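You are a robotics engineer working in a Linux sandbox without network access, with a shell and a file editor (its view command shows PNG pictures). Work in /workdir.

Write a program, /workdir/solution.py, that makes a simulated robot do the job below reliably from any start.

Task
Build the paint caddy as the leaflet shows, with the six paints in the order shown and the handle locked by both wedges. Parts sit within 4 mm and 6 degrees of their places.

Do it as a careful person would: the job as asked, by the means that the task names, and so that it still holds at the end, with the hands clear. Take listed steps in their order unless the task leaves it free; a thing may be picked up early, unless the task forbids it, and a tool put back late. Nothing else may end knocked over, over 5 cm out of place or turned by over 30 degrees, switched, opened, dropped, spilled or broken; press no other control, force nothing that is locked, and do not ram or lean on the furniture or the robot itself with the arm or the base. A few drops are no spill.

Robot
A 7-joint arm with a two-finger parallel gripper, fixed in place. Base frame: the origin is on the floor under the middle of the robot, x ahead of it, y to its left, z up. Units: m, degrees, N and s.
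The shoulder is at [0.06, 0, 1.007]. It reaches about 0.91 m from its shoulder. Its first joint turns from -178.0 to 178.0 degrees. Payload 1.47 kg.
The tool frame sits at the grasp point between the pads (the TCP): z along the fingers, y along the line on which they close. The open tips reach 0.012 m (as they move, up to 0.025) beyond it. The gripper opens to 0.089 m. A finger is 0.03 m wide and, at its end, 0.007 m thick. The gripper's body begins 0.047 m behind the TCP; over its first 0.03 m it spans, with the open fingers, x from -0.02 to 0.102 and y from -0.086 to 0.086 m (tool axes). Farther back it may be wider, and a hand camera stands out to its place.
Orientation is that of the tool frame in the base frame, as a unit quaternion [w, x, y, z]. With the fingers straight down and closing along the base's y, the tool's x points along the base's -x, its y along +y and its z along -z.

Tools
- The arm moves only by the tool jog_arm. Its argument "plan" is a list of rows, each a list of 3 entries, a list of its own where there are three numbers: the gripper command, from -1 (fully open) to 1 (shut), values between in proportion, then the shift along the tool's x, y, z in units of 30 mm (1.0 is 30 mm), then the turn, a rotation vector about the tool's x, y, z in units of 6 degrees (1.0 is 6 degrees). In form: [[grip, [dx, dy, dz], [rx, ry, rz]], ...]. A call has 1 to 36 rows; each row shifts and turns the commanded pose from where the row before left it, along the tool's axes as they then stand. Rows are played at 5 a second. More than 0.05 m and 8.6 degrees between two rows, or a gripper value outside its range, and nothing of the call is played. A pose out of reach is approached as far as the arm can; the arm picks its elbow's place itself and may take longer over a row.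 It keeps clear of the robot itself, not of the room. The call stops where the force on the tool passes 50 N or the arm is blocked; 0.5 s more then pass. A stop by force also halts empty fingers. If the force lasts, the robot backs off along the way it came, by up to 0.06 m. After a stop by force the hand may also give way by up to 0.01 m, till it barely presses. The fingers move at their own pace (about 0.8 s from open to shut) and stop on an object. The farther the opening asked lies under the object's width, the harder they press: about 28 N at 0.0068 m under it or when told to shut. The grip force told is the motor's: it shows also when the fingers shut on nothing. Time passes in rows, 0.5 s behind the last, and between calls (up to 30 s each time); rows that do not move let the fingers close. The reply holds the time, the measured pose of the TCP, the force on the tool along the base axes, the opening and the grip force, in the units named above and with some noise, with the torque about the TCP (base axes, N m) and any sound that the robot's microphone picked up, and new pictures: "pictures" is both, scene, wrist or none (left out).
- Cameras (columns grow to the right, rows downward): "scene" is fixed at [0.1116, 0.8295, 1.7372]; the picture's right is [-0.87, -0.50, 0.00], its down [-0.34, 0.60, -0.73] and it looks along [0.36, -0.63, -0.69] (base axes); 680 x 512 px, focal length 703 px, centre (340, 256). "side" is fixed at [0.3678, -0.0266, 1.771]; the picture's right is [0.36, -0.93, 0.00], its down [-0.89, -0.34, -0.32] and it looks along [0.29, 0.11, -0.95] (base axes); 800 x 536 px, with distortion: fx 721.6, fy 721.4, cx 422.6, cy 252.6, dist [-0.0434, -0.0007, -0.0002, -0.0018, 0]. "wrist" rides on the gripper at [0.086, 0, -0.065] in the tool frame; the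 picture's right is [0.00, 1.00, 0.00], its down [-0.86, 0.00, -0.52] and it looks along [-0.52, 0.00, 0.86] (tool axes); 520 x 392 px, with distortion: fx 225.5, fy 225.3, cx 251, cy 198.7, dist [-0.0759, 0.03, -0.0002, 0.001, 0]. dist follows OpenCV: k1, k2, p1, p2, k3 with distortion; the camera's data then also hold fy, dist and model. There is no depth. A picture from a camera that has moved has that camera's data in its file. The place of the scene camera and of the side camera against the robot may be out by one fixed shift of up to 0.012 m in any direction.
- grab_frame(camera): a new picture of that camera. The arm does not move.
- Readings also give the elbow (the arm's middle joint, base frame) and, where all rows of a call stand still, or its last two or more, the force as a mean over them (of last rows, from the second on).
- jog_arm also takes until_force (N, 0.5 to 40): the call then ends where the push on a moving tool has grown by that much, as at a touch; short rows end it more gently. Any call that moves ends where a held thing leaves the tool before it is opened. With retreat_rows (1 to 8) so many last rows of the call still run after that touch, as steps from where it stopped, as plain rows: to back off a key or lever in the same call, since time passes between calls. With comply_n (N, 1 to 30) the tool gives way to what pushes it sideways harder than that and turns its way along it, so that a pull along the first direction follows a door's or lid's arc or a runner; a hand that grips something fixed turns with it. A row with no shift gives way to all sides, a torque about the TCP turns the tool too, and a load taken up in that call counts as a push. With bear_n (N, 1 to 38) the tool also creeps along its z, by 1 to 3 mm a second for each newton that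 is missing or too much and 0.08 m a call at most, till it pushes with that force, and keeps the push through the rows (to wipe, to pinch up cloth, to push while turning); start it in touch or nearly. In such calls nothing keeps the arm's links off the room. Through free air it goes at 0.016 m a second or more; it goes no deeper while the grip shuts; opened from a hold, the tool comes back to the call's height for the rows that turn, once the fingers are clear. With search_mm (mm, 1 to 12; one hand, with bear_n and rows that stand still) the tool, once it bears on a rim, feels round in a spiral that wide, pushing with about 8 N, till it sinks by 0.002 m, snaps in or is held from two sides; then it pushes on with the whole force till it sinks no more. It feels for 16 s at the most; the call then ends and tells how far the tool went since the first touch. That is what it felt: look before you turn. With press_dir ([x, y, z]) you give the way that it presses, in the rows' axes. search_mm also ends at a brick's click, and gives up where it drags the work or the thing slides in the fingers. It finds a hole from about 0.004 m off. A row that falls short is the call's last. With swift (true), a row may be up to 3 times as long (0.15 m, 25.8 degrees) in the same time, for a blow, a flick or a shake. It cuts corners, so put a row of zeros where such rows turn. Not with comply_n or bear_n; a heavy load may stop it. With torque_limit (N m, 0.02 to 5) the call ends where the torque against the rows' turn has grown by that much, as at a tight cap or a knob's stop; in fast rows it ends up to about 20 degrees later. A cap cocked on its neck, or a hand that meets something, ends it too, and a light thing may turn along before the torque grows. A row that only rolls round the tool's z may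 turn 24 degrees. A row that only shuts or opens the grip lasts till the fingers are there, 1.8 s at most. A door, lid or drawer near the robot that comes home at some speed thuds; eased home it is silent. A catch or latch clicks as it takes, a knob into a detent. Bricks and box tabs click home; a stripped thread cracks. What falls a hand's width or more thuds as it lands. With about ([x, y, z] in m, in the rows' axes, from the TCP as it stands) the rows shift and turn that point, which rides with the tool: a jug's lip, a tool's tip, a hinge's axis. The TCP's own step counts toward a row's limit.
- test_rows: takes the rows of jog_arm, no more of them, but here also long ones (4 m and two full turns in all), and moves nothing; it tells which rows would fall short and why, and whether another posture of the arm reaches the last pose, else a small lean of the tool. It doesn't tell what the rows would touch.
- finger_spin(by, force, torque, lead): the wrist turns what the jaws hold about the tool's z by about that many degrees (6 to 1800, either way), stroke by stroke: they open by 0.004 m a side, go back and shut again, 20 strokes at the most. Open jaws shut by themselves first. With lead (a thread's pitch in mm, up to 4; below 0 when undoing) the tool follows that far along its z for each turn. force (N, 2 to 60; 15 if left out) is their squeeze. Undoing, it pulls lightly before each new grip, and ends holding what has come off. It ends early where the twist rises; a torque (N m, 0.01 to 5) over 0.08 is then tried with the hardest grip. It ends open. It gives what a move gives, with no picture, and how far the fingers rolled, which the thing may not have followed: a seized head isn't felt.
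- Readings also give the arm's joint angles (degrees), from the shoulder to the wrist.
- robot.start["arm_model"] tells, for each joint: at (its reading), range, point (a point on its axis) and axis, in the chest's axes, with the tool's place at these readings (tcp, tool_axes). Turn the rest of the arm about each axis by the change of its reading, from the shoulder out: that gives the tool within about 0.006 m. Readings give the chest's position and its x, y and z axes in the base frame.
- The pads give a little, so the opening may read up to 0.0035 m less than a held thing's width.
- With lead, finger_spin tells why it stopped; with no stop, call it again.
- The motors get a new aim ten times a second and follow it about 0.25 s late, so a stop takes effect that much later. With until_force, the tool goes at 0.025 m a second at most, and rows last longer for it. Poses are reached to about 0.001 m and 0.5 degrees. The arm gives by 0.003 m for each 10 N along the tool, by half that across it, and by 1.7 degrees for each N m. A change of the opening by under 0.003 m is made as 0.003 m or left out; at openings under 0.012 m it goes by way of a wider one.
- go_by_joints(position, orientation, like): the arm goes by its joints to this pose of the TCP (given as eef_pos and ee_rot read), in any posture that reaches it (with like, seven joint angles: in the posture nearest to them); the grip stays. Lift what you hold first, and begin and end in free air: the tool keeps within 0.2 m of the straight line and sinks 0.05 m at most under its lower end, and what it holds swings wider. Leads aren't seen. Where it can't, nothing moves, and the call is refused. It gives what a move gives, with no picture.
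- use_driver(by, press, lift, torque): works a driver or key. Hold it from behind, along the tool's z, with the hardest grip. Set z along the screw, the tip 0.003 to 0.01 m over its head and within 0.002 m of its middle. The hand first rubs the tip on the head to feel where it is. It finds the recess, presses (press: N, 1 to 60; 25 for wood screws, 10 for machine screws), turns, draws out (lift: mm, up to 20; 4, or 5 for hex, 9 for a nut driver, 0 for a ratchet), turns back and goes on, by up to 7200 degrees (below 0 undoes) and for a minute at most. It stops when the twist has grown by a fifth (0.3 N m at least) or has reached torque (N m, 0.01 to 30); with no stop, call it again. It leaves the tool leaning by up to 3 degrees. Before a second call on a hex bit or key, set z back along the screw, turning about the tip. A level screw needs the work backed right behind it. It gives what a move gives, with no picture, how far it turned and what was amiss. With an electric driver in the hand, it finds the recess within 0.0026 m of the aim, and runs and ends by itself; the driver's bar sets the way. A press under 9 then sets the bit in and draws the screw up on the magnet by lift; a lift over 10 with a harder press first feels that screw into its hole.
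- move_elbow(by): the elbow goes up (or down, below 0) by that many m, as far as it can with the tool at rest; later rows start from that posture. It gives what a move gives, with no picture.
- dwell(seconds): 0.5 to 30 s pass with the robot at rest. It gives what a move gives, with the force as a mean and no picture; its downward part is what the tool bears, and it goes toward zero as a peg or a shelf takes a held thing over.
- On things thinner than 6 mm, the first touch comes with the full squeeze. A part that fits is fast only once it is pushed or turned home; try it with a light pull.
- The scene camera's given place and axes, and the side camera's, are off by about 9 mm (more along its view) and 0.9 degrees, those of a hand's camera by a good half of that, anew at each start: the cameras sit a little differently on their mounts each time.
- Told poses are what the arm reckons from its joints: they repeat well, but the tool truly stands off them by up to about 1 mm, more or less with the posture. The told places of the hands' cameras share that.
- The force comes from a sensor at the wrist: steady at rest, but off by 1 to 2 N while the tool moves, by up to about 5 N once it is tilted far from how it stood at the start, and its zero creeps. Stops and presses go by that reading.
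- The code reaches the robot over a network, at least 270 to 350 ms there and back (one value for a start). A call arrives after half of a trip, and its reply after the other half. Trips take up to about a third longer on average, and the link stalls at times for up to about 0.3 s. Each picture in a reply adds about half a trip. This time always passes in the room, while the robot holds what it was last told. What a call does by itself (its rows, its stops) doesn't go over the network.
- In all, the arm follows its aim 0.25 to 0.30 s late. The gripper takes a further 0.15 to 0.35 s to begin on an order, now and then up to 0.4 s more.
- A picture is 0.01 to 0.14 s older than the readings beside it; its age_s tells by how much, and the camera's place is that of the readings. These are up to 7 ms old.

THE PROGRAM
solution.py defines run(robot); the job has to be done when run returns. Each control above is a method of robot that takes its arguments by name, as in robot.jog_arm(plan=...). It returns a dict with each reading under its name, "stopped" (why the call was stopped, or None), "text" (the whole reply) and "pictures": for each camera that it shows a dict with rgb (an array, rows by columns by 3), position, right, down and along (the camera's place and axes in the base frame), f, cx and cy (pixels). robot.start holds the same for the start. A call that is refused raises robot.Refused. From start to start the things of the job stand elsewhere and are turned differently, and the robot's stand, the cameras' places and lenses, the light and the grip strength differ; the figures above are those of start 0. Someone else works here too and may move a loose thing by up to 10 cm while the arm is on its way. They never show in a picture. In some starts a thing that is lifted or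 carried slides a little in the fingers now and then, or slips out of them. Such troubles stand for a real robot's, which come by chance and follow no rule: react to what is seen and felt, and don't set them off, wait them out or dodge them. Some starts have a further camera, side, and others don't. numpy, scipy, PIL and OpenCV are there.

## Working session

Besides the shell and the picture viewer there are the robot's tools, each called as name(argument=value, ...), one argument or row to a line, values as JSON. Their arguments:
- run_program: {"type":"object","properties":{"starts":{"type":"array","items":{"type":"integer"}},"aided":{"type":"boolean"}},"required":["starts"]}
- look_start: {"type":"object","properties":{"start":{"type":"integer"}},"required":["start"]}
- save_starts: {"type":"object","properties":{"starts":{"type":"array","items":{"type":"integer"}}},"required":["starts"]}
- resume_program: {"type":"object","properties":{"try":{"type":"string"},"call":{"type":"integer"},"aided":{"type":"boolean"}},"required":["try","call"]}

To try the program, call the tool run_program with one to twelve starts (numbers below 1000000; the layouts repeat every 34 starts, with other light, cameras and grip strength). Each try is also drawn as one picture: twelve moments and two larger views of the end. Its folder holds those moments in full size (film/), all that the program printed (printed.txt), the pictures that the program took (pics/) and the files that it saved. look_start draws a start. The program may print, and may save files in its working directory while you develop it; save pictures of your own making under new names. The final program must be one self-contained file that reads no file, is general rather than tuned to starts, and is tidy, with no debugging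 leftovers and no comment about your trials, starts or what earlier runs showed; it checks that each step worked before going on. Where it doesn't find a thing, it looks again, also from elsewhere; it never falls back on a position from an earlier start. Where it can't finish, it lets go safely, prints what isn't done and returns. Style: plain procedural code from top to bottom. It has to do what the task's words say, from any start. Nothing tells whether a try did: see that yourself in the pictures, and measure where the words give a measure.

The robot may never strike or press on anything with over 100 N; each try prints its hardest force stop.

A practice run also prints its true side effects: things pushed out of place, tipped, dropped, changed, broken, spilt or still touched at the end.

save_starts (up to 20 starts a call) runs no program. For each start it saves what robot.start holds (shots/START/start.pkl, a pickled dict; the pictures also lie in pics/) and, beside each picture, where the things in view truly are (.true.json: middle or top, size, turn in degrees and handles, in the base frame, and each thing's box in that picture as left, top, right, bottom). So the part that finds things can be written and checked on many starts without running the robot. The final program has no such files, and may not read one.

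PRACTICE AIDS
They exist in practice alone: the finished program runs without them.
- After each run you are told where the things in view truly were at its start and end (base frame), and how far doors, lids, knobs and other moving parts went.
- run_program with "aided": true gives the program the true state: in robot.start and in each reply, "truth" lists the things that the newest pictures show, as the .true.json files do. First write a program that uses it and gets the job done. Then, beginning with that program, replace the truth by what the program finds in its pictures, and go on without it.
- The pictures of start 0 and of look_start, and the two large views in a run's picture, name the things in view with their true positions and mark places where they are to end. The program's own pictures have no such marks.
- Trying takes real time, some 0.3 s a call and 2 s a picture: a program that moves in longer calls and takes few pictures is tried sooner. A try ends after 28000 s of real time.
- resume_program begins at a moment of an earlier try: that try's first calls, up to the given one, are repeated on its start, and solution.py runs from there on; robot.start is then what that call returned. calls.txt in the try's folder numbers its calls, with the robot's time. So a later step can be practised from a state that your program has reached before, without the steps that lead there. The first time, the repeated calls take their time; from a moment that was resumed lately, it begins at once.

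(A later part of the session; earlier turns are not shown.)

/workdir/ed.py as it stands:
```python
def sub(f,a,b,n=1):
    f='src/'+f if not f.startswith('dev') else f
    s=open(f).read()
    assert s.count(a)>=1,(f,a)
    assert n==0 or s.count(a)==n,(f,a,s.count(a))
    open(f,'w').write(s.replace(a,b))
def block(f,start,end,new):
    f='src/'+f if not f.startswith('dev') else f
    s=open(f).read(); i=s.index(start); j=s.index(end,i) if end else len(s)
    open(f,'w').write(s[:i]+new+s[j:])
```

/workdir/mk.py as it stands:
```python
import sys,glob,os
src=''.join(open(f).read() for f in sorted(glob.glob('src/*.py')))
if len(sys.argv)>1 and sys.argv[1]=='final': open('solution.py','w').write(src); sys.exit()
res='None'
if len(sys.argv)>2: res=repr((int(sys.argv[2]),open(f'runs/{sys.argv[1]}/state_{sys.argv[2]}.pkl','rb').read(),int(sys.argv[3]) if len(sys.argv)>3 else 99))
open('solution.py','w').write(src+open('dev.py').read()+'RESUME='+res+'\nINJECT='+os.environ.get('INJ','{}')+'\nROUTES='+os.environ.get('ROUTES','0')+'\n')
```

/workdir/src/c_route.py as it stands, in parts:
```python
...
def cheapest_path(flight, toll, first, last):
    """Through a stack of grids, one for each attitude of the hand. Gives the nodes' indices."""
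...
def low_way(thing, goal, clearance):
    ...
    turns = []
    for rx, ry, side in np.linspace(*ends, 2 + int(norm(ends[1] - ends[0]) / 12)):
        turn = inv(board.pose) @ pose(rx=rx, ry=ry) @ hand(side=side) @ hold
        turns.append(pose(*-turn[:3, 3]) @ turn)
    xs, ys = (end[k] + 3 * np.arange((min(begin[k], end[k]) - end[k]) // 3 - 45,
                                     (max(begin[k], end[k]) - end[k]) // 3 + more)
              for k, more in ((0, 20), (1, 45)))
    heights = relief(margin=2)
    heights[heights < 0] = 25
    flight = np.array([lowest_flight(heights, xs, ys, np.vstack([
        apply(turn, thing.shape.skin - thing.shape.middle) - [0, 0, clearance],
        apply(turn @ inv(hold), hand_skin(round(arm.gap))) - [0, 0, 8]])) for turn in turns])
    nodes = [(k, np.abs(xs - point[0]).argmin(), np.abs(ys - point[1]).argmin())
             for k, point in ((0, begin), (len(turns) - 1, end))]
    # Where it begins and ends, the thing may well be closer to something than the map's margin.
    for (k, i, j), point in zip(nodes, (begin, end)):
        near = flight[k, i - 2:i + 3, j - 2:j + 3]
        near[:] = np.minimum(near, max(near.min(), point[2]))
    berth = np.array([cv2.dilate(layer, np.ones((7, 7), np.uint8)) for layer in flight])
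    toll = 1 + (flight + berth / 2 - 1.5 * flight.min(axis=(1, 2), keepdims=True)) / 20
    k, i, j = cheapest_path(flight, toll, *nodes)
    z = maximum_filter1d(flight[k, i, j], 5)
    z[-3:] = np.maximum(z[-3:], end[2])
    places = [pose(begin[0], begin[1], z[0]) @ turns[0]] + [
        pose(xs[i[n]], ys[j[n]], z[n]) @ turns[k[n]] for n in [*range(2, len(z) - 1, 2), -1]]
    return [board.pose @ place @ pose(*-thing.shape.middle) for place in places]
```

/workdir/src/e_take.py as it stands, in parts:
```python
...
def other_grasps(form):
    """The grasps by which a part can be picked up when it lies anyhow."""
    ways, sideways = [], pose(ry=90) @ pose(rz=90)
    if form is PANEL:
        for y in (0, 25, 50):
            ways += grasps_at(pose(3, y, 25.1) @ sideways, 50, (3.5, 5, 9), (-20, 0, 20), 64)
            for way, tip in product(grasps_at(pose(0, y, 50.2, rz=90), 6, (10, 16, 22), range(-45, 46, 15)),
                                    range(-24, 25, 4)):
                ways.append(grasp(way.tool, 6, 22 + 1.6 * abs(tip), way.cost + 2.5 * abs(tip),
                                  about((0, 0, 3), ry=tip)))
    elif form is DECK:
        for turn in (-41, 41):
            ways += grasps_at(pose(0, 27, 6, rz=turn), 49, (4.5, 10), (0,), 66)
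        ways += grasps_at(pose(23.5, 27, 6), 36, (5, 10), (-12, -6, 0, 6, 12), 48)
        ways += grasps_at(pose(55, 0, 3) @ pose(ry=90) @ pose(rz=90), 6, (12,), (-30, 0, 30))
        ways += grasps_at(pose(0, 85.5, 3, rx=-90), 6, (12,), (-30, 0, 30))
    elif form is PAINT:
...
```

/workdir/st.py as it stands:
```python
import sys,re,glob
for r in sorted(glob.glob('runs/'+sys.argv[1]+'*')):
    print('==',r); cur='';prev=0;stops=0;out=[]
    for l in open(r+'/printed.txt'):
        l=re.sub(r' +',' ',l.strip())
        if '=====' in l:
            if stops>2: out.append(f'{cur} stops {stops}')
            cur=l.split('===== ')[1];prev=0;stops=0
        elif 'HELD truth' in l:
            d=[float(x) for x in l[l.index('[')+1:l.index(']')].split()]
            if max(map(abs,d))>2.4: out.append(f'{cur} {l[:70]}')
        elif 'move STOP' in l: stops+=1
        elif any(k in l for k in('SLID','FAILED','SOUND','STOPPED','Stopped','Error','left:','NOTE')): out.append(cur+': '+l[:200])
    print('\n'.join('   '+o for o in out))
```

View /workdir/start0/pics/000_side.png

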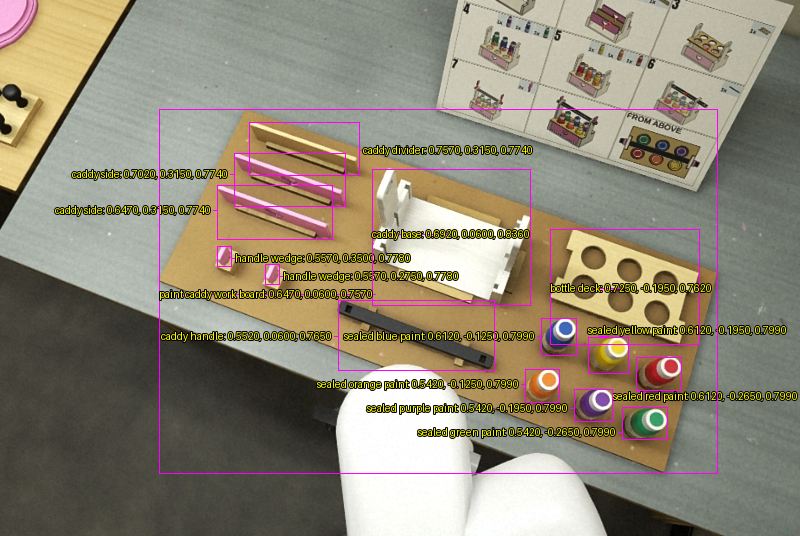

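```bash
cd /workdir && cat > /tmp/e.py <<'E'
from ed import *
sub('c_route.py',"heights[heights < 0] = 25","heights[heights < -5] = 25")
sub('c_route.py',"""    k, i, j = cheapest_path(flight, toll, *nodes)
""","""    # The rims of the board and the strip behind the caddy are bad places for a fall.
    toll += (np.abs(xs + 20) - 85).clip(0)[:, None] / 6 + (np.abs(ys) - 310).clip(0) / 6
    k, i, j = cheapest_path(flight, toll, *nodes)
""")
sub('e_take.py',"way.cost + 2.5 * abs(tip)","way.cost + 4 * abs(tip)")
E
PYTHONPATH=. python /tmp/e.py && python t4.py 016_start1 015_start2
```

```text
016_start1 [647.13  60.44 748.53]
front side 0.0s 48 -45,255,31,0 -74,225,19,0 -89,198,19,0 -89,168,19,0 -89,138,19,0 -89,108,19,0 -89,78,19,0 -86,48,19,0 -86,18,19,0 -59,0,79,0 -47,0,79,0
back side 0.1s 67 10,255,31,0 -31,228,31,0 -73,189,19,0 -88,147,19,0 -88,105,19,0 -88,63,19,0 -85,21,19,0 -52,9,78,30 -10,3,79,30 32,-3,77,30 47,0,77,30
divider not ready 553 0.6595664024353027
    [  -0.    -25.93   56.21 -119.27 -119.27  -15.7 ] -4.0 [-14.77 250.25  -0.38  -0.     0.01  -0.07] 0.8323514461517334
divider 0.1s 55 -15,250,19,0 -48,213,31,0 -84,177,19,0 -87,141,19,0 -87,105,19,0 -84,69,19,0 -84,33,19,0 -69,9,78,30 -33,3,78,30 0,0,78,30 0,0,78,30
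deck 0.1s 45 33,-255,29,0 6,-231,29,0 0,-201,187,0 0,-171,193,0 0,-141,193,0 0,-111,193,0 0,-81,193,0 0,-51,193,0 0,-21,193,0 0,0,193,0
green paint 0.0s 98 -150,-325,26,0 -97,-291,98,0 -37,-285,26,0 -34,-225,26,0 -34,-165,26,0 -88,-120,26,0 -91,-60,26,0 -100,0,26,0 -78,54,92,0 -18,54,92,0 24,54,92,0
blue paint 0.0s 51 -80,-185,26,0 -91,-159,26,0 -91,-129,26,0 -91,-99,26,0 -91,-69,26,0 -91,-39,26,0 -91,-9,34,0 -63,0,92,0 -33,0,92,0 -3,0,92,0 24,0,92,0 24,0,92,0
purple paint 0.0s 54 -150,-255,26,0 -118,-222,26,0 -91,-192,26,0 -91,-156,26,0 -91,-120,26,0 -91,-84,26,0 -75,-54,92,0 -39,-54,92,0 -3,-54,92,0 24,-54,92,0
red paint 0.0s 77 -80,-325,26,0 -39,-288,26,0 -30,-240,26,0 -63,-192,26,0 -90,-144,26,0 -90,-96,26,0 -93,-48,26,0 -99,-3,26,0 -93,45,34,0 -44,54,92,0 -23,54,92,0
orange paint 0.0s 43 -150,-185,26,0 -129,-165,26,0 -105,-141,26,0 -90,-117,26,0 -90,-93,26,0 -90,-69,26,0 -90,-45,26,0 -90,-21,26,0 -80,0,92,0 -56,0,92,0 -32,0,92,0 -23,0,92,0
yellow paint 0.0s 45 -80,-255,26,0 -90,-228,26,0 -90,-198,26,0 -90,-168,26,0 -90,-138,26,0 -90,-108,26,0 -90,-78,26,0 -74,-54,92,0 -44,-54,92,0 -23,-54,92,0
handle 0.0s 52 -140,0,29,0 -111,-29,29,0 -108,-59,24,0 -108,-89,24,0 -90,-119,19,0 -90,-149,19,0 -90,-179,19,0 -78,-209,19,0 -63,-230,19,0 -33,-230,19,0 -3,-230,151,0 0,-231,151,0
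left wedge 0.0s 34 -135,290,45,0 -135,273,45,0 -117,255,19,0 -99,237,19,0 -84,222,19,0 -72,204,19,0 -72,186,19,0 -63,168,19,0 -48,150,71,0 -33,132,130,0 -15,114,181,0 0,99,191,0 0,99,191,0
right wedge 0.0s 83 -135,215,45,0 -138,165,19,0 -138,111,19,0 -138,57,29,0 -138,3,19,0 -138,-51,19,0 -138,-105,19,0 -114,-150,19,0 -60,-144,65,0 -6,-105,191,0 0,-99,191,0
015_start2 [695.95 -40.01 748.44]
front side 0.0s 45 -45,255,31,0 -74,225,19,0 -86,198,19,0 -86,168,19,0 -86,138,19,0 -86,108,19,0 -86,78,19,0 -86,48,19,0 -71,18,27,0 -47,0,79,0
back side not ready 928 0.9152348041534424
    [  -0.     -0.93   56.21 -119.27 -119.27  -15.7 ] 0.0 [-15.36 249.96   0.    -0.     0.01   0.03] 1.0802578926086426
back side 0.1s 63 -15,250,19,0 -52,207,31,0 -85,165,19,0 -85,123,19,0 -85,81,19,0 -85,39,19,0 -70,9,78,30 -28,3,78,30 14,-3,79,30 47,0,77,30
divider not ready 464 0.5698089599609375
    [  -0.    -25.93   62.21 -119.27 -119.27  -15.7 ] -8.0 [-15.36 249.96   0.    -0.     0.01   0.03] 0.7428498268127441
divider 0.1s 55 -15,250,19,0 -48,213,31,0 -84,177,19,0 -87,141,19,0 -87,105,19,0 -84,69,19,0 -84,33,19,0 -69,9,78,30 -33,3,78,30 0,0,78,30 0,0,78,30
deck 0.1s 45 33,-255,29,0 15,-228,29,0 3,-201,29,0 0,-171,193,0 0,-141,193,0 0,-111,193,0 0,-81,193,0 0,-51,193,0 0,-21,193,0 0,0,193,0
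green paint 0.0s 98 -150,-325,26,0 -96,-288,98,0 -36,-285,26,0 -33,-225,26,0 -30,-165,26,0 -84,-120,26,0 -90,-60,26,0 -99,0,26,0 -78,54,92,0 -18,54,92,0 24,54,92,0
blue paint 0.0s 51 -80,-185,26,0 -90,-159,26,0 -90,-129,26,0 -90,-99,26,0 -90,-69,26,0 -90,-39,26,0 -90,-9,34,0 -63,0,92,0 -33,0,92,0 -3,0,92,0 24,0,92,0 24,0,92,0
purple paint 0.0s 54 -150,-255,26,0 -117,-222,26,0 -90,-189,26,0 -90,-153,26,0 -90,-117,26,0 -90,-81,26,0 -75,-54,92,0 -39,-54,92,0 -3,-54,92,0 24,-54,92,0
red paint 0.0s 77 -80,-325,26,0 -38,-291,26,0 -29,-243,26,0 -59,-195,26,0 -89,-147,26,0 -89,-99,26,0 -89,-51,26,0 -98,-6,26,0 -95,42,26,0 -47,54,92,0 -23,54,92,0
orange paint 0.0s 43 -150,-185,26,0 -128,-165,26,0 -104,-141,26,0 -89,-117,26,0 -89,-93,26,0 -89,-69,26,0 -89,-45,26,0 -89,-21,26,0 -80,0,92,0 -56,0,92,0 -32,0,92,0 -23,0,92,0
yellow paint 0.0s 45 -80,-255,26,0 -89,-225,26,0 -89,-195,26,0 -89,-165,26,0 -89,-135,26,0 -89,-105,26,0 -89,-78,26,0 -77,-54,92,0 -47,-54,92,0 -23,-54,92,0
handle 0.1s 51 -140,0,29,-180 -111,29,29,-180 -108,59,26,-180 -102,89,26,-180 -90,116,19,180 -87,146,19,180 -81,176,19,180 -78,206,19,180 -60,224,31,180 -30,224,31,180 0,230,151,180 0,230,151,180
left wedge 0.0s 34 -135,290,45,0 -135,273,45,0 -117,255,19,0 -99,237,19,0 -84,222,19,0 -72,204,19,0 -72,186,19,0 -63,168,19,0 -45,150,68,0 -33,132,129,0 -15,114,181,0 0,99,191,0 0,99,191,0
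right wedge 0.0s 66 -135,215,45,0 -132,177,19,0 -132,135,19,0 -132,93,19,0 -132,51,19,0 -120,9,19,0 -120,-33,19,0 -96,-75,48,0 -54,-102,61,0 -12,-102,181,0 0,-99,191,0
```

```bash
cd /workdir && cat > /tmp/e.py <<'E'
from ed import *
sub('c_route.py',"(np.abs(ys) - 310).clip(0) / 6","(np.abs(ys) - 345).clip(0) / 12")
E
PYTHONPATH=. python /tmp/e.py && python t4.py 016_start1 | grep paint; sed -i "s#/printed.txt#/log.txt#" st.py; ROUTES=1 python mk.py
```

```text
green paint 0.1s 110 -150,-325,26,0 -85,-366,51,0 -31,-330,26,0 -31,-258,26,0 -31,-186,26,0 -79,-129,26,0 -91,-57,26,0 -100,15,26,0 -51,54,92,0 21,54,92,0 24,54,92,0
blue paint 0.0s 51 -80,-185,26,0 -91,-159,26,0 -91,-129,26,0 -91,-99,26,0 -91,-69,26,0 -91,-39,26,0 -91,-9,34,0 -63,0,92,0 -33,0,92,0 -3,0,92,0 24,0,92,0 24,0,92,0
purple paint 0.0s 54 -150,-255,26,0 -118,-222,26,0 -91,-192,26,0 -91,-156,26,0 -91,-120,26,0 -91,-84,26,0 -75,-54,92,0 -39,-54,92,0 -3,-54,92,0 24,-54,92,0
red paint 0.0s 76 -80,-325,26,0 -33,-282,26,0 -33,-234,26,0 -69,-186,26,0 -90,-138,26,0 -90,-90,26,0 -96,-42,26,0 -99,3,26,0 -87,51,34,0 -38,54,92,0 -23,54,92,0
orange paint 0.0s 43 -150,-185,26,0 -129,-165,26,0 -105,-141,26,0 -90,-117,26,0 -90,-93,26,0 -90,-69,26,0 -90,-45,26,0 -90,-21,26,0 -80,0,92,0 -56,0,92,0 -32,0,92,0 -23,0,92,0
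yellow paint 0.0s 45 -80,-255,26,0 -90,-228,26,0 -90,-198,26,0 -90,-168,26,0 -90,-138,26,0 -90,-108,26,0 -90,-78,26,0 -74,-54,92,0 -44,-54,92,0 -23,-54,92,0
```

run_program(
  starts=[0,2],
  aided=true,
)

```text
start 0: the program ran to its end; ended at 1440 s after 613 calls; force stops 0; side effects: none; picture: runs/019_start0/film.png
truly, at the start (base frame, m): caddy side middle [0.647, 0.315, 0.774], turned -90.0 degrees; caddy side middle [0.702, 0.315, 0.774], turned -90.0 degrees; caddy divider middle [0.757, 0.315, 0.774], turned -90.0 degrees; bottle deck middle [0.725, -0.195, 0.762], turned -90.0 degrees; sealed red paint middle [0.612, -0.265, 0.799], turned -82.0 degrees; sealed orange paint middle [0.542, -0.125, 0.799], turned -104.0 degrees; sealed yellow paint middle [0.612, -0.195, 0.799], turned -70.0 degrees; sealed green paint middle [0.542, -0.265, 0.799], turned -95.0 degrees; sealed blue paint middle [0.612, -0.125, 0.799], turned -78.0 degrees; sealed purple paint middle [0.542, -0.195, 0.799], turned -108.0 degrees; caddy handle middle [0.552, 0.06, 0.765], turned -90.0 degrees; handle wedge middle [0.557, 0.275, 0.778], turned -90.0 degrees; handle wedge middle [0.557, 0.35, 0.778], turned -90.0 degrees; caddy base middle [0.692, 0.06, 0.836], turned -90.0 degrees; paint caddy work board middle [0.647, 0.06, 0.757], turned -90.0 degrees
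truly, at the end (base frame, m): caddy side middle [0.646, 0.061, 0.783], turned -90.0 degrees; caddy side middle [0.74, 0.06, 0.783], turned -90.0 degrees; caddy divider middle [0.693, 0.061, 0.783], turned -90.0 degrees; bottle deck middle [0.693, 0.061, 0.812], turned -90.0 degrees; sealed red paint middle [0.67, 0.116, 0.808], turned -83.0 degrees; sealed orange paint middle [0.669, 0.061, 0.808], turned -104.0 degrees; sealed yellow paint middle [0.67, 0.008, 0.808], turned -70.0 degrees; sealed green paint middle [0.718, 0.114, 0.808], turned -95.0 degrees; sealed blue paint middle [0.716, 0.06, 0.808], turned -78.0 degrees; sealed purple paint middle [0.715, 0.007, 0.808], turned -108.0 degrees; caddy handle middle [0.693, 0.056, 0.905], turned -90.0 degrees; handle wedge middle [0.557, 0.275, 0.778], turned -90.0 degrees; handle wedge middle [0.528, 0.349, 0.771], turned -89.0 degrees; paint caddy work board middle [0.647, 0.06, 0.757], turned -90.0 degrees; caddy base middle [0.693, 0.061, 0.836], turned -90.0 degrees
and it up; #613 left wedge: there is no way to stand it up; #613 left wedge: there is no way to stand it up; #613 left wedge: there is no way to stand it up; #613 left wedge: there is no way to stand it up; #613 left wedge: there is no way to stand it up; #613 left wedge: there is no way to stand it up; #613 left wedge: there is no way to stand it up; #613 left wedge: there is no way to stand it up; #613 left wedge: there is no way to stand it up; #613 Stopped: the left wedge could not be put in
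left: ['left wedge', 'right wedge']

start 2: the program ran to its end; ended at 2317 s after 1039 calls; force stops 0; side effects: none; picture: runs/019_start2/film.png
truly, at the start (base frame, m): caddy side middle [0.697, 0.215, 0.774], turned -90.0 degrees; caddy side middle [0.752, 0.215, 0.774], turned -90.0 degrees; caddy divider middle [0.807, 0.215, 0.774], turned -90.0 degrees; bottle deck middle [0.775, -0.295, 0.762], turned -90.0 degrees; sealed red paint middle [0.662, -0.365, 0.799], turned -82.0 degrees; sealed orange paint middle [0.592, -0.225, 0.799], turned -104.0 degrees; sealed yellow paint middle [0.662, -0.295, 0.799], turned -70.0 degrees; sealed green paint middle [0.592, -0.365, 0.799], turned -95.0 degrees; sealed blue paint middle [0.662, -0.225, 0.799], turned -78.0 degrees; sealed purple paint middle [0.592, -0.295, 0.799], turned -108.0 degrees; caddy handle middle [0.602, -0.04, 0.765], turned -90.0 degrees; handle wedge middle [0.607, 0.175, 0.778], turned -90.0 degrees; handle wedge middle [0.607, 0.25, 0.778], turned -90.0 degrees
truly, at the end (base frame, m): caddy side middle [0.695, -0.041, 0.783], turned -90.0 degrees; caddy side middle [0.789, -0.04, 0.783], turned -90.0 degrees; caddy divider middle [0.742, -0.04, 0.783], turned -90.0 degrees; bottle deck middle [0.776, -0.295, 0.762], turned -90.0 degrees; sealed red paint middle [0.662, -0.365, 0.799], turned -82.0 degrees; sealed orange paint middle [0.592, -0.225, 0.799], turned -104.0 degrees; sealed yellow paint middle [0.662, -0.295, 0.799], turned -70.0 degrees; sealed green paint middle [0.592, -0.365, 0.799], turned -95.0 degrees; sealed blue paint middle [0.662, -0.225, 0.799], turned -78.0 degrees; sealed purple paint middle [0.592, -0.295, 0.799],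 turned -108.0 degrees; caddy handle middle [0.602, -0.04, 0.765], turned -90.0 degrees; handle wedge middle [0.607, 0.175, 0.778], turned -90.0 degrees; handle wedge middle [0.607, 0.25, 0.778], turned -90.0 degrees; caddy base middle [0.742, -0.04, 0.836], turned -90.0 degrees; paint caddy work board middle [0.697, -0.04, 0.757], turned -90.0 degrees; paint caddy leaflet middle [1.022, -0.147, 0.873], turned -100.0 degrees
#198 deck: it does not go in; #274 deck: it does not go in; #350 deck: it does not go in; #426 deck: it does not go in; #502 deck: it does not go in; #578 deck: it does not go in; #654 deck: it does not go in; #730 deck: it does not go in; #806 deck: it does not go in; #882 deck: it does not go in; #958 deck: it does not go in; #1034 deck: it does not go in; #1039 Stopped: the deck could not be put in
left: ['deck', 'green paint', 'blue paint', 'purple paint', 'red paint', 'orange paint', 'yellow paint', 'handle', 'left wedge', 'right wedge']
```

```bash
cd /workdir; python st.py 019 | cut -c1-220 | uniq | head -60; grep -n "left wedge" runs/019_start0/log.txt | head -3; awk '/===== left wedge/,0' runs/019_start0/log.txt | cut -c1-230 | head -50
```

```text
== runs/019_start0
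   back side #58 t160 HELD truth-est [-2.61 0.62 1.05] yaw -60.0 tilt 0 est [ 0.28 
   back side #60 t164 HELD truth-est [-3.36 0.57 1.83] yaw -90.0 tilt 1 est [-0.19 
   back side: #60 t164 hold [ 0.51 -0.09 -1.01 -0.03 -1.49 0.09] sup 0.98 slid 2.3 turned 2.7 SLID
   back side #64 t171 HELD truth-est [-3.94 0.92 2.05] yaw -90.0 tilt 1 est [0.04 0
   back side: #64 t171 hold [-0.42 -0.01 -0. -0.03 0. -0.01] sup 0.93 slid 2.0 turned 2.7 SLID
   back side #68 t177 HELD truth-est [-3.33 0.41 2.67] yaw -90.0 tilt 1 est [-0.04 
   back side: #68 t177 hold [ 0.24 0.02 0. -0.01 -0. -0.03] sup 0.88 slid 2.2 turned 2.7 SLID
   back side #72 t183 HELD truth-est [-4.04 0.49 2.94] yaw -90.0 tilt 1 est [ 0.17 
   back side: #72 t183 hold [-0.45 0.01 0. 0. 0. -0.03] sup 0.89 slid 1.9 turned 2.7 SLID
   back side #76 t189 HELD truth-est [-3.31 0.94 3.15] yaw -90.0 tilt 1 est [ 0.16 
   back side: #76 t189 hold [-0.28 -0.01 0. -0.01 -0. 0.03] sup 0.95 slid 1.9 turned 2.7 SLID
   back side stops 5
   left wedge: #409 t1015 hold [-0.72 -0.06 0.9 -0. -1.31 -0.01] sup 0.83 slid 1.3 turned 2.8 SLID
   left wedge: #412 t1020 NOTE left wedge: it does not go in
   left wedge: #415 t1040 hold [ 0.01 0.07 0. 0.01 -0. -0. ] sup 0.71 slid 1.3 turned 2.8 SLID
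   left wedge: #419 t1048 hold [ 0.14 -0.05 0. -0. 0. -0.01] sup 0.62 slid 1.2 turned 2.8 SLID
   left wedge: #464 t1144 hold [-0.92 -0.01 0.96 -0.02 -1.1 -0.02] sup 0.80 slid 3.0 turned 1.6 SLID
   left wedge: #468 t1152 hold [-0.03 0.04 0. -0.01 -0. -0.01] sup 0.68 slid 3.1 turned 1.6 SLID
   left wedge #472 t1159 HELD truth-est [ 2.92 0.07 -1.89] yaw -91.0 tilt 2 est [ 0.
   left wedge: #472 t1159 hold [-0.28 0. 0.3 -0.01 -0.51 -0.01] sup 0.84 slid 3.5 turned 2.1 SLID
   left wedge #476 t1167 HELD truth-est [ 3.31 -0.52 -2.25] yaw -91.0 tilt 2 est [-0
   left wedge: #476 t1167 hold [-1.59 -0.01 1.15 -0. 0.01 -0.01] sup 0.95 slid 5.4 turned 2.1 SLID
   left wedge #480 t1174 HELD truth-est [ 5.41 -0.11 -3.58] yaw -91.0 tilt 2 est [-0
   left wedge: #480 t1174 hold [ 0.06 -0. 0. -0.01 -0. -0.01] sup 0.86 slid 5.4 turned 2.1 SLID
   left wedge #484 t1182 HELD truth-est [ 4.93 -0.6 -3.1 ] yaw -90.0 tilt 2 est [-0.
   left wedge: #484 t1182 hold [ 0.06 -0.09 0. -0.02 -0. -0.02] sup 0.88 slid 5.3 turned 2.1 SLID
   left wedge #488 t1189 HELD truth-est [ 4.61 -0.13 -3.11] yaw -91.0 tilt 2 est [-0
   left wedge: #488 t1189 hold [-0.03 0.04 0. -0.02 -0. -0.02] sup 0.87 slid 5.3 turned 2.1 SLID
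   left wedge #492 t1199 HELD truth-est [ 5.25 -0.68 -3.38] yaw -91.0 tilt 2 est [-0
   left wedge: #492 t1199 hold [ 0.03 -0. 0. -0.01 -0. -0.01] sup 0.76 slid 5.3 turned 2.1 SLID
   left wedge: #495 t1206 NOTE left wedge: it does not go in
   left wedge #498 t1227 HELD truth-est [ 5.4 -0.21 -2.88] yaw -90.0 tilt 2 est [-0.
   left wedge: #498 t1227 hold [ 0.34 0.02 0. 0.01 0. -0. ] sup 0.76 slid 5.1 turned 2.1 SLID
   left wedge #502 t1235 HELD truth-est [ 5.23 -0.95 -2.87] yaw -90.0 tilt 2 est [0.
   left wedge: #502 t1235 hold [-0.08 -0.05 -0. -0. -0. -0. ] sup 0.80 slid 5.1 turned 2.1 SLID
   left wedge #506 t1242 HELD truth-est [ 4.35 -0.48 -3.31] yaw -90.0 tilt 2 est [-0
   left wedge: #506 t1242 hold [ 0.06 0.02 0. -0.01 -0. -0.01] sup 0.88 slid 5.1 turned 2.1 SLID
   left wedge #510 t1249 HELD truth-est [ 4.7 -0.21 -3.49] yaw -90.0 tilt 2 est [-0.
   left wedge: #510 t1249 hold [ 0.04 0.01 0. -0. -0. -0. ] sup 0.88 slid 5.0 turned 2.1 SLID
   left wedge #514 t1257 HELD truth-est [ 5.2 -0.93 -2.97] yaw -90.0 tilt 2 est [0.2
   left wedge: #514 t1257 hold [-0.08 -0.03 -0. -0.01 0. -0. ] sup 0.80 slid 5.1 turned 2.1 SLID
   left wedge #518 t1264 HELD truth-est [ 5.1 -0.5 -2.78] yaw -90.0 tilt 2 est [-0.1
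   left wedge: #518 t1264 hold [ 0.07 -0.05 0. -0.01 0. -0.01] sup 0.79 slid 5.0 turned 2.1 SLID
   left wedge #522 t1271 HELD truth-est [ 4.06 -0.56 -3.71] yaw -90.0 tilt 2 est [-0
   left wedge: #522 t1271 hold [ 0.1 0.02 0. -0.01 -0. -0. ] sup 0.88 slid 5.0 turned 2.1 SLID
   left wedge #526 t1279 HELD truth-est [ 5.02 -0.51 -3.08] yaw -90.0 tilt 2 est [0.
   left wedge: #526 t1279 hold [-0.06 0.01 0. 0. -0. 0. ] sup 0.80 slid 5.0 turned 2.1 SLID
   left wedge #530 t1286 HELD truth-est [ 4.78 -1.02 -3.18] yaw -90.0 tilt 2 est [0.
   left wedge: #530 t1286 hold [-0.04 -0.03 0. -0.01 -0. -0.01] sup 0.83 slid 5.0 turned 2.1 SLID
   left wedge #534 t1293 HELD truth-est [ 5.15 -0.68 -2.87] yaw -90.0 tilt 2 est [-0
   left wedge: #534 t1293 hold [-0.02 0.01 0. -0.01 -0. -0.01] sup 0.88 slid 5.1 turned 2.1 SLID
   left wedge #538 t1301 HELD truth-est [ 4.71 -0.82 -3.18] yaw -90.0 tilt 3 est [ 0
   left wedge: #538 t1301 hold [ 0.15 -0.01 0. -0.01 0. -0. ] sup 0.88 slid 4.9 turned 2.1 SLID
   left wedge #542 t1308 HELD truth-est [ 4.24 -0.89 -3.3 ] yaw -90.0 tilt 2 est [-0
   left wedge: #542 t1308 hold [-0.03 -0.1 -0. -0.01 -0. -0. ] sup 0.83 slid 5.0 turned 2.1 SLID
   left wedge #546 t1316 HELD truth-est [ 4.74 -0.11 -3.39] yaw -90.0 tilt 2 est [0.
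   left wedge: #546 t1316 hold [-0.16 -0.11 -0. 0. 0. 0. ] sup 0.79 slid 5.1 turned 2.1 SLID
   left wedge #550 t1323 HELD truth-est [ 4.4 0.41 -3.21] yaw -90.0 tilt 2 est [0.21
   left wedge: #550 t1323 hold [ 0.07 0.21 0. -0.01 -0. -0. ] sup 0.88 slid 5.0 turned 2.1 SLID
356:#343 t886 ===== left wedge
358:#343 t886   TAKE left wedge tool [  0.    0.   64.5 180.    0.    0. ] w 6 24 slack 0.0 att [ 0.    0.   -0.19]
360:#347 t894   fit left wedge [ 0.8   0.25 -0.05 -0.   -0.   -1.35] sup 0.86 [-136.85  288.03    1.87   -0.      0.      0.85]
#343 t886 ===== left wedge
#343 t886 --- step
#343 t886   TAKE left wedge tool [  0.    0.   64.5 180.    0.    0. ] w 6 24 slack 0.0 att [ 0.    0.   -0.19]
#347 t894    truth lanyard peg [-66.33 715.31  22.62] -90.0 0
#347 t894   fit left wedge [ 0.8   0.25 -0.05 -0.   -0.   -1.35] sup 0.86 [-136.85  288.03    1.87   -0.      0.      0.85]
#349 t899   move ok   [-136.67  288.32   65.55   -0.12    0.1     0.86] err [ 0.18 -0.29  0.82 -0.12 -0.1  -0.  ] F [0.2, 0.3, -0.4] [-0.04, 0.02, 0.03]
#350 t900   fit left wedge [ 0.32  0.15 -0.03 -0.   -0.   -1.87] sup 0.89 [-136.53  288.2     1.88   -0.      0.      0.98]
#352 t903   shut 5.9 27.5 [0.2, 0.3, -0.3]
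#352 t903   ROUTE 0s 41 [-136  288   45    1] [-126  259   19    1] [-99 232  19   0] [-75 202  19   0] [-54 173  19   0] [-24 173  19   0] [  0 158  75   0] [  1 128 132   0] [  1  98 191   0] [  1  98 191   0]
#354 t924   move ok   [ -0.14  96.84 189.73  -0.12  -0.    -0.18] err [-0.99  1.02  1.27 -0.12  0.    0.18] F [0.3, 0.1, -0.4] [-0.02, 0.04, 0.03]
#355 t925    HELD truth-est [0.09 0.15 0.44] yaw -91.0 tilt 0 est [-0.08  0.04 -0.16]
#355 t925   hold [ 0.14  0.69  0.   -0.04 -0.   -0.01] sup 0.65 slid 0.7 turned 0.0 
#355 t925   fit deck [ 0.25  0.75  0.23 -0.    0.   -0.13] sup 0.97 [ 0.68  0.85 60.15 -0.    0.   -0.09]
#355 t925   fit base [-0.15 -0.78  0.11  0.    0.   -0.01] sup 0.81 board 0.97
#355 t925   fit handle [-1.04 -2.89  0.21  0.   -0.    0.13] sup 0.95 [ -0.23  -4.2  150.1   -0.    -0.     0.1 ]
#356 t926   move ok   [ -0.58  94.75 183.    -0.16  -0.     0.05] err [-0.17  0.18 -0.   -0.16  0.   -0.05] F [0.3, 0.5, -0.8] [-0.08, 0.04, 0.03]
#357 t928    HELD truth-est [-0.06 -0.84  0.03] yaw -91.0 tilt 0 est [-0.1   0.03 -0.02]
#357 t928   hold [-0.22 -0.01  0.   -0.02  0.   -0.02] sup 0.73 slid 0.7 turned 0.1 
#357 t928   fit deck [ 0.08 -0.27  0.21 -0.    0.   -0.01] sup 0.96 [ 0.23  0.51 60.1  -0.   -0.    0.  ]
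#357 t928   fit base [-0.12 -0.55  0.17  0.    0.   -0.05] sup 0.80 board 0.96
#357 t928   fit handle [-0.43 -0.14  0.08  0.   -0.    0.09] sup 0.86 [ -0.66  -4.34 149.91  -0.    -0.     0.19]
#358 t929   move ok   [ -0.98  95.09 177.04  -0.18  -0.     0.12] err [ 0.01 -0.33 -0.04 -0.18  0.   -0.12] F [0.2, 0.3, -0.2] [-0.05, 0.02, 0.03]
#359 t932   move STOP [ -0.68  95.19 173.84  -0.18  -0.     0.12] err [ 0.31 -0.43  0.03 -0.18  0.   -0.12] F [0.2, 0.0, 0.2] [-0.01, 0.02, 0.03]
#360 t933   move ok   [ -0.89  95.29 181.64  -0.18  -0.     0.12] err [ 0.1  -0.53  0.36 -0.18  0.   -0.12] F [0.5, 0.4, -0.7] [-0.07, 0.08, 0.03]
#361 t934    HELD truth-est [ 0.06 -0.35 -0.06] yaw -91.0 tilt 0 est [-0.14  0.02  0.04]
#361 t934   hold [ 0.02 -0.02  0.   -0.02  0.   -0.02] sup 0.69 slid 0.7 turned 0.1 
#361 t934   fit deck [ 0.16  0.03  0.1  -0.    0.    0.02] sup 0.95 [ 0.28  0.59 59.92 -0.   -0.    0.06]
#361 t934   fit base [-0.2  -0.39  0.16  0.    0.   -0.04] sup 0.75 board 0.96
#361 t934   fit handle [-0.05  0.01 -0.11  0.   -0.    0.05] sup 0.83 [ -0.71  -4.33 149.73  -0.    -0.     0.24]
#362 t936   move ok   [ -1.29  94.99 176.76  -0.2   -0.     0.11] err [-0.16 -0.24  0.25 -0.2   0.   -0.11] F [0.4, 0.2, -0.2] [-0.03, 0.05, 0.03]
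#363 t938   move STOP [ -1.25  94.83 173.95   0.37   0.23   0.11] err [ 0.15  0.55  0.05  0.37 -0.23 -0.11] F [0.4, 0.2, 0.1] [-0.02, 0.04, 0.03]
#364 t940   move ok   [ -1.45  94.83 181.85   0.37   0.23   0.11] err [-0.05  0.55  0.15  0.37 -0.23 -0.11] F [0.2, 0.2, -0.4] [-0.03, 0.02, 0.02]
#365 t941    HELD truth-est [ 0.36 -0.96  0.24] yaw -91.0 tilt 0 est [0.28 0.22 0.03]
#365 t941   hold [ 0.42  0.03  0.04 -0.01 -1.44 -0.01] sup 0.77 slid 0.8 turned 1.4 
#365 t941   fit deck [-0.41 -0.28  0.1  -0.    0.   -0.1 ] sup 0.92 [-0.21  0.11 59.94 -0.   -0.   -0.06]
#365 t941   fit base [ 0.   -0.3   0.28  0.    0.    0.06] sup 0.77 board 0.95
#365 t941   fit handle [-0.05 -0.1  -0.14 -0.   -0.    0.02] sup 0.93 [ -0.76  -4.43 149.58  -0.    -0.     0.26]
#366 t943   move ok   [ -0.55  94.39 177.51   0.02  -0.28   0.11] err [-0.33  0.51 -0.52  0.03  0.28 -0.11] F [0.3, 0.2, -0.1] [-0.05, 0.03, 0.02]
#367 t944   move STOP [ -0.58  94.69 173.71   0.02  -0.17   0.11] err [-0.25  0.21  0.04  0.03  0.17 -0.11] F [0.2, 0.1, -0.2] [-0.02, 0.01, 0.02]
#368 t946   move ok   [ -0.78  94.69 181.61   0.02  -0.17   0.11] err [ 0.24  0.21  0.4   0.03  0.17 -0.11] F [0.0, 0.1, -0.4] [-0.02, -0.01, 0.02]
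#369 t947    HELD truth-est [0.11 0.06 0.11] yaw -91.0 tilt 2 est [ 0.06 -0.19  0.03]
#369 t947   hold [-0.   -0.01 -0.   -0.02 -0.   -0.01] sup 0.77 slid 0.8 turned 1.4 
#369 t947   fit deck [-0.08  0.24  0.09 -0.    0.    0.06] sup 0.94 [-0.08  0.53 59.81 -0.   -0.   -0.01]
#369 t947   fit base [-0.12 -0.49  0.13  0.    0.    0.04] sup 0.81 board 0.95
#369 t947   fit handle [ 0.26  0.03 -0.11 -0.   -0.   -0.02] sup 0.75 [ -0.5   -4.4  149.75  -0.    -0.     0.24]
#370 t949   move ok   [ -1.83  95.24 177.45   0.01  -0.17   0.09] err [-0.39 -0.32 -0.46  0.01  0.17 -0.09] F [0.3, 0.3, -0.1] [-0.06, 0.02, 0.02]
#371 t951   move STOP [ -1.33  95.47 173.85   0.12  -0.17   0.09] err [ 0.1  -0.43  0.03  0.12  0.17 -0.09] F [0.0, 0.8, -0.1] [0.01, 0.02, 0.02]
#372 t953   move ok   [ -0.73  95.04 181.35   0.01  -0.17   0.09] err [-0.02 -0.13  0.65  0.01  0.17 -0.09] F [0.0, 0.1, -0.5] [-0.02, -0.01, 0.02]
#373 t954    HELD truth-est [ 0.41 -0.53 -0.28] yaw -91.0 tilt 2 est [ 0.04 -0.19  0.01]
#373 t954   hold [-0.05  0.    0.   -0.01 -0.   -0.01] sup 0.69 slid 0.7 turned 1.4 
```

```bash
cd /workdir && awk '/===== deck/,0' runs/019_start2/log.txt | cut -c1-230 | head -50; grep "=====" runs/019_start0/log.txt
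```

```text
#127 t314 ===== deck
#127 t314 --- step
#127 t314   TAKE deck tool [ -3.21  27.    19.49 164.33  61.44  15.82] w 49 66 slack 0.0 att [  0.   -11.    41.03]
#133 t326   fit deck [-0.27  0.02 -0.33 -0.    0.    0.1 ] sup 0.98 [  34.08 -254.96    9.76   -0.     -0.      0.26]
#135 t332   move ok   [  31.18 -227.52   29.2    -3.75  -10.45   41.17] err [ 0.61 -0.07  0.13  0.18 -0.02 -0.02] F [0.3, -0.3, 0.5] [0.05, 0.04, 0.0]
#136 t334   fit deck [ 0.17 -0.06 -0.07 -0.    0.   -0.  ] sup 0.92 [  34.25 -255.02   10.03   -0.      0.      0.26]
#138 t337   shut 49.2 26.5 [1.1, -0.5, 2.3]
#138 t337   ROUTE 0s 45 [  34 -255   29    0] [  16 -231   29    0] [   4 -201   29    0] [   1 -171  193    0] [   0 -141  193    0] [   0 -111  193    0] [  0 -81 193   0] [  0 -51 193   0] [  0 -21 193   0] [  0   0 193   0]
#140 t357   move ok   [ -0.16  -1.43 191.92   0.08   0.08  -0.32] err [-1.08  0.97  1.03  0.07 -0.05  0.33] F [0.2, -0.6, 0.0] [0.11, 0.02, 0.01]
#141 t358    HELD truth-est [ 0.66  0.34 -0.21] yaw -91.0 tilt 0 est [ 0.04  0.07 -0.27]
#141 t358   hold [ 0.22 -0.4   0.58  0.02  0.02  0.42] sup 0.95 slid 0.7 turned 0.4 
#141 t358   fit base [-3.86 -0.15  0.05 -0.   -0.    0.14] sup 0.81 board 0.95
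#142 t361   move ok   [  0.54  -0.55 182.46  -0.28   0.06   0.22] err [-0.07  0.55  0.75 -0.14 -0.2  -0.27] F [0.2, -0.2, 0.1] [0.05, 0.04, 0.0]
#143 t362    HELD truth-est [ 0.34  0.83 -1.04] yaw -90.0 tilt 0 est [-0.3   0.04  0.15]
#143 t362   hold [-0.    0.    0.    0.02  0.    0.02] sup 0.93 slid 0.7 turned 0.4 
#143 t362   fit base [-2.09 -0.5   0.02  0.   -0.    0.62] sup 0.60 board 0.74
#144 t364   move ok   [  0.24   0.16 177.02   0.26   0.17   0.11] err [ 0.24  0.13 -0.11  0.32  0.06 -0.06] F [0.4, -0.5, 0.0] [0.09, 0.06, 0.01]
#145 t367   move STOP [  1.39   0.47 168.58   0.61  -0.08   0.04] err [1.15 0.68 0.29 0.4  0.46 0.08] F [1.5, -0.8, 1.0] [0.17, -0.02, 0.05]
#146 t368   move ok   [  0.67   0.43 182.49   0.17  -0.23   0.1 ] err [ 0.72  0.15 -0.44 -0.01  0.3  -0.07] F [0.2, -0.2, -0.1] [0.05, 0.04, 0.0]
#147 t370    HELD truth-est [ 0.6   0.59 -0.3 ] yaw -89.0 tilt 1 est [ 0.12 -0.17  0.07]
#147 t370   hold [-0.02 -0.02 -0.01  0.31  0.99  0.09] sup 0.90 slid 0.7 turned 1.2 
#147 t370   fit base [ 0.01  0.31  0.01  0.   -0.    0.47] sup 0.33 board 0.82
#148 t372   move ok   [  0.82   0.55 176.84   0.    -0.04   0.23] err [ 0.86  0.03  0.27  0.    0.06 -0.23] F [0.0, -0.2, 0.2] [0.07, 0.0, 0.0]
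#149 t376   move STOP [  1.52   0.57 168.89   0.11   0.     0.24] err [ 1.38  0.51  0.3   0.11  0.1  -0.22] F [0.7, -0.3, 0.0] [0.08, 0.06, -0.01]
#150 t377   move ok   [  1.21   0.38 182.59   0.11   0.     0.24] err [ 1.11  0.55 -0.44  0.11  0.1  -0.22] F [0.2, -0.3, 0.0] [0.08, 0.03, 0.0]
#151 t378    HELD truth-est [ 0.64  1.14 -0.  ] yaw -89.0 tilt 2 est [0.01 0.02 0.18]
#151 t378   hold [-0.05 -0.06  0.13  0.23  1.8   0.07] sup 0.77 slid 0.9 turned 2.9 SLID
#151 t378   fit base [ 0.    0.12  0.03  0.   -0.    0.43] sup 0.50 board 0.78
#152 t381   move ok   [  0.74  -0.04 177.31   0.27   0.08  -0.15] err [ 0.06  0.25 -0.41  0.24  0.09  0.19] F [0.3, -0.4, 0.2] [0.09, 0.04, 0.01]
#153 t385   move STOP [  1.39   0.06 168.75   0.61  -0.17  -0.23] err [0.45 0.58 0.18 0.32 0.49 0.33] F [0.4, -0.2, 0.6] [0.13, 0.0, -0.01]
#154 t386   move ok   [  0.87  -0.59 182.69  -0.13   0.18  -0.19] err [ 0.47  1.15 -0.44  0.01 -0.24  0.16] F [0.1, -0.3, 0.1] [0.07, 0.02, 0.0]
#155 t387    HELD truth-est [ 0.78  0.22 -0.19] yaw -89.0 tilt 2 est [-0.06  0.21 -0.15]
#155 t387   hold [-0.03  0.01 -0.05  0.19  0.86  0.07] sup 0.77 slid 0.8 turned 3.8 SLID
#155 t387   fit base [-0.68 -0.36  0.02  0.   -0.    1.1 ] sup 0.61 board 0.86
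#156 t390   move ok   [ -0.43  -0.2  176.94  -0.09  -0.03  -0.04] err [ 0.09  0.29  0.16 -0.09 -0.04  0.02] F [0.2, -0.4, 0.5] [0.1, 0.04, 0.01]
#157 t393   move STOP [ -0.67   0.57 172.25   0.1   -0.22  -0.12] err [ 0.37 -0.4  -0.04 -0.08  0.21  0.15] F [0.7, -0.1, 1.3] [0.18, 0.0, -0.02]
#158 t395   move ok   [  0.11  -0.07 182.17   0.05  -0.1   -0.02] err [ 0.02  0.15 -0.17 -0.03  0.11  0.04] F [0.3, -0.2, 0.2] [0.06, 0.05, 0.0]
#159 t396    HELD truth-est [0.9  0.17 0.04] yaw -87.0 tilt 1 est [-0.02 -0.14 -0.06]
#159 t396   hold [-0.01  0.02 -0.    0.38  0.    0.01] sup 0.80 slid 0.8 turned 3.9 SLID
#159 t396   fit base [ 0.88 -0.56 -0.01 -0.    0.    3.43] sup 0.62 board 0.81
#160 t399   move ok   [ -0.06   1.06 177.08  -0.1    0.06  -0.11] err [ 0.29 -0.28 -0.06 -0.04 -0.13  0.09] F [0.6, -0.7, 0.3] [0.14, 0.1, 0.01]
#161 t401   move STOP [ -0.24   0.28 173.68  -0.1    0.06  -0.11] err [-0.38  0.17  0.05 -0.04 -0.13  0.09] F [0.2, -0.3, 1.3] [0.08, 0.07, 0.0]
#162 t403   move ok   [ -0.18  -0.13 182.08  -0.1    0.06  -0.11] err [-0.14  0.   -0.05 -0.04 -0.13  0.09] F [0.3, -0.2, 0.1] [0.07, 0.05, 0.0]
#163 t404    HELD truth-est [ 0.89  1.15 -0.54] yaw -84.0 tilt 1 est [-0.18  0.05 -0.15]
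#163 t404   hold [-0.01  0.01 -0.    0.54 -0.    0.01] sup 0.89 slid 0.8 turned 4.1 SLID
#163 t404   fit base [-0.01 -1.63  0.   -0.   -0.    2.35] sup 0.17 board 0.73
#164 t405   move ok   [ -0.48  -0.7  176.68   0.33   0.19  -0.11] err [-0.35 -0.17  0.1   0.36  0.05  0.15] F [0.7, -0.6, 0.5] [0.12, 0.11, 0.01]
#165 t408   move STOP [  0.06  -1.08 174.1    0.08   0.24  -0.13] err [-0.11  0.44  0.03  0.2  -0.15  0.13] F [0.1, -0.4, 1.8] [-0.07, 0.01, 0.01]
#166 t409   move ok   [ -0.11  -0.25 181.68   0.33   0.19  -0.11] err [-0.24  0.25  0.18  0.36  0.05  0.15] F [0.4, -0.4, 0.1] [0.09, 0.06, 0.0]
#167 t410    HELD truth-est [ 0.5   1.17 -0.28] yaw -82.0 tilt 1 est [ 0.3   0.23 -0.08]
#21 t50 ===== front side
#43 t111 ===== back side
#84 t206 ===== divider
#124 t309 ===== deck
#148 t380 ===== green paint
#174 t459 ===== blue paint
#198 t521 ===== purple paint
#222 t582 ===== red paint
#247 t654 ===== orange paint
#271 t714 ===== yellow paint
#295 t773 ===== handle
#343 t886 ===== left wedge
```

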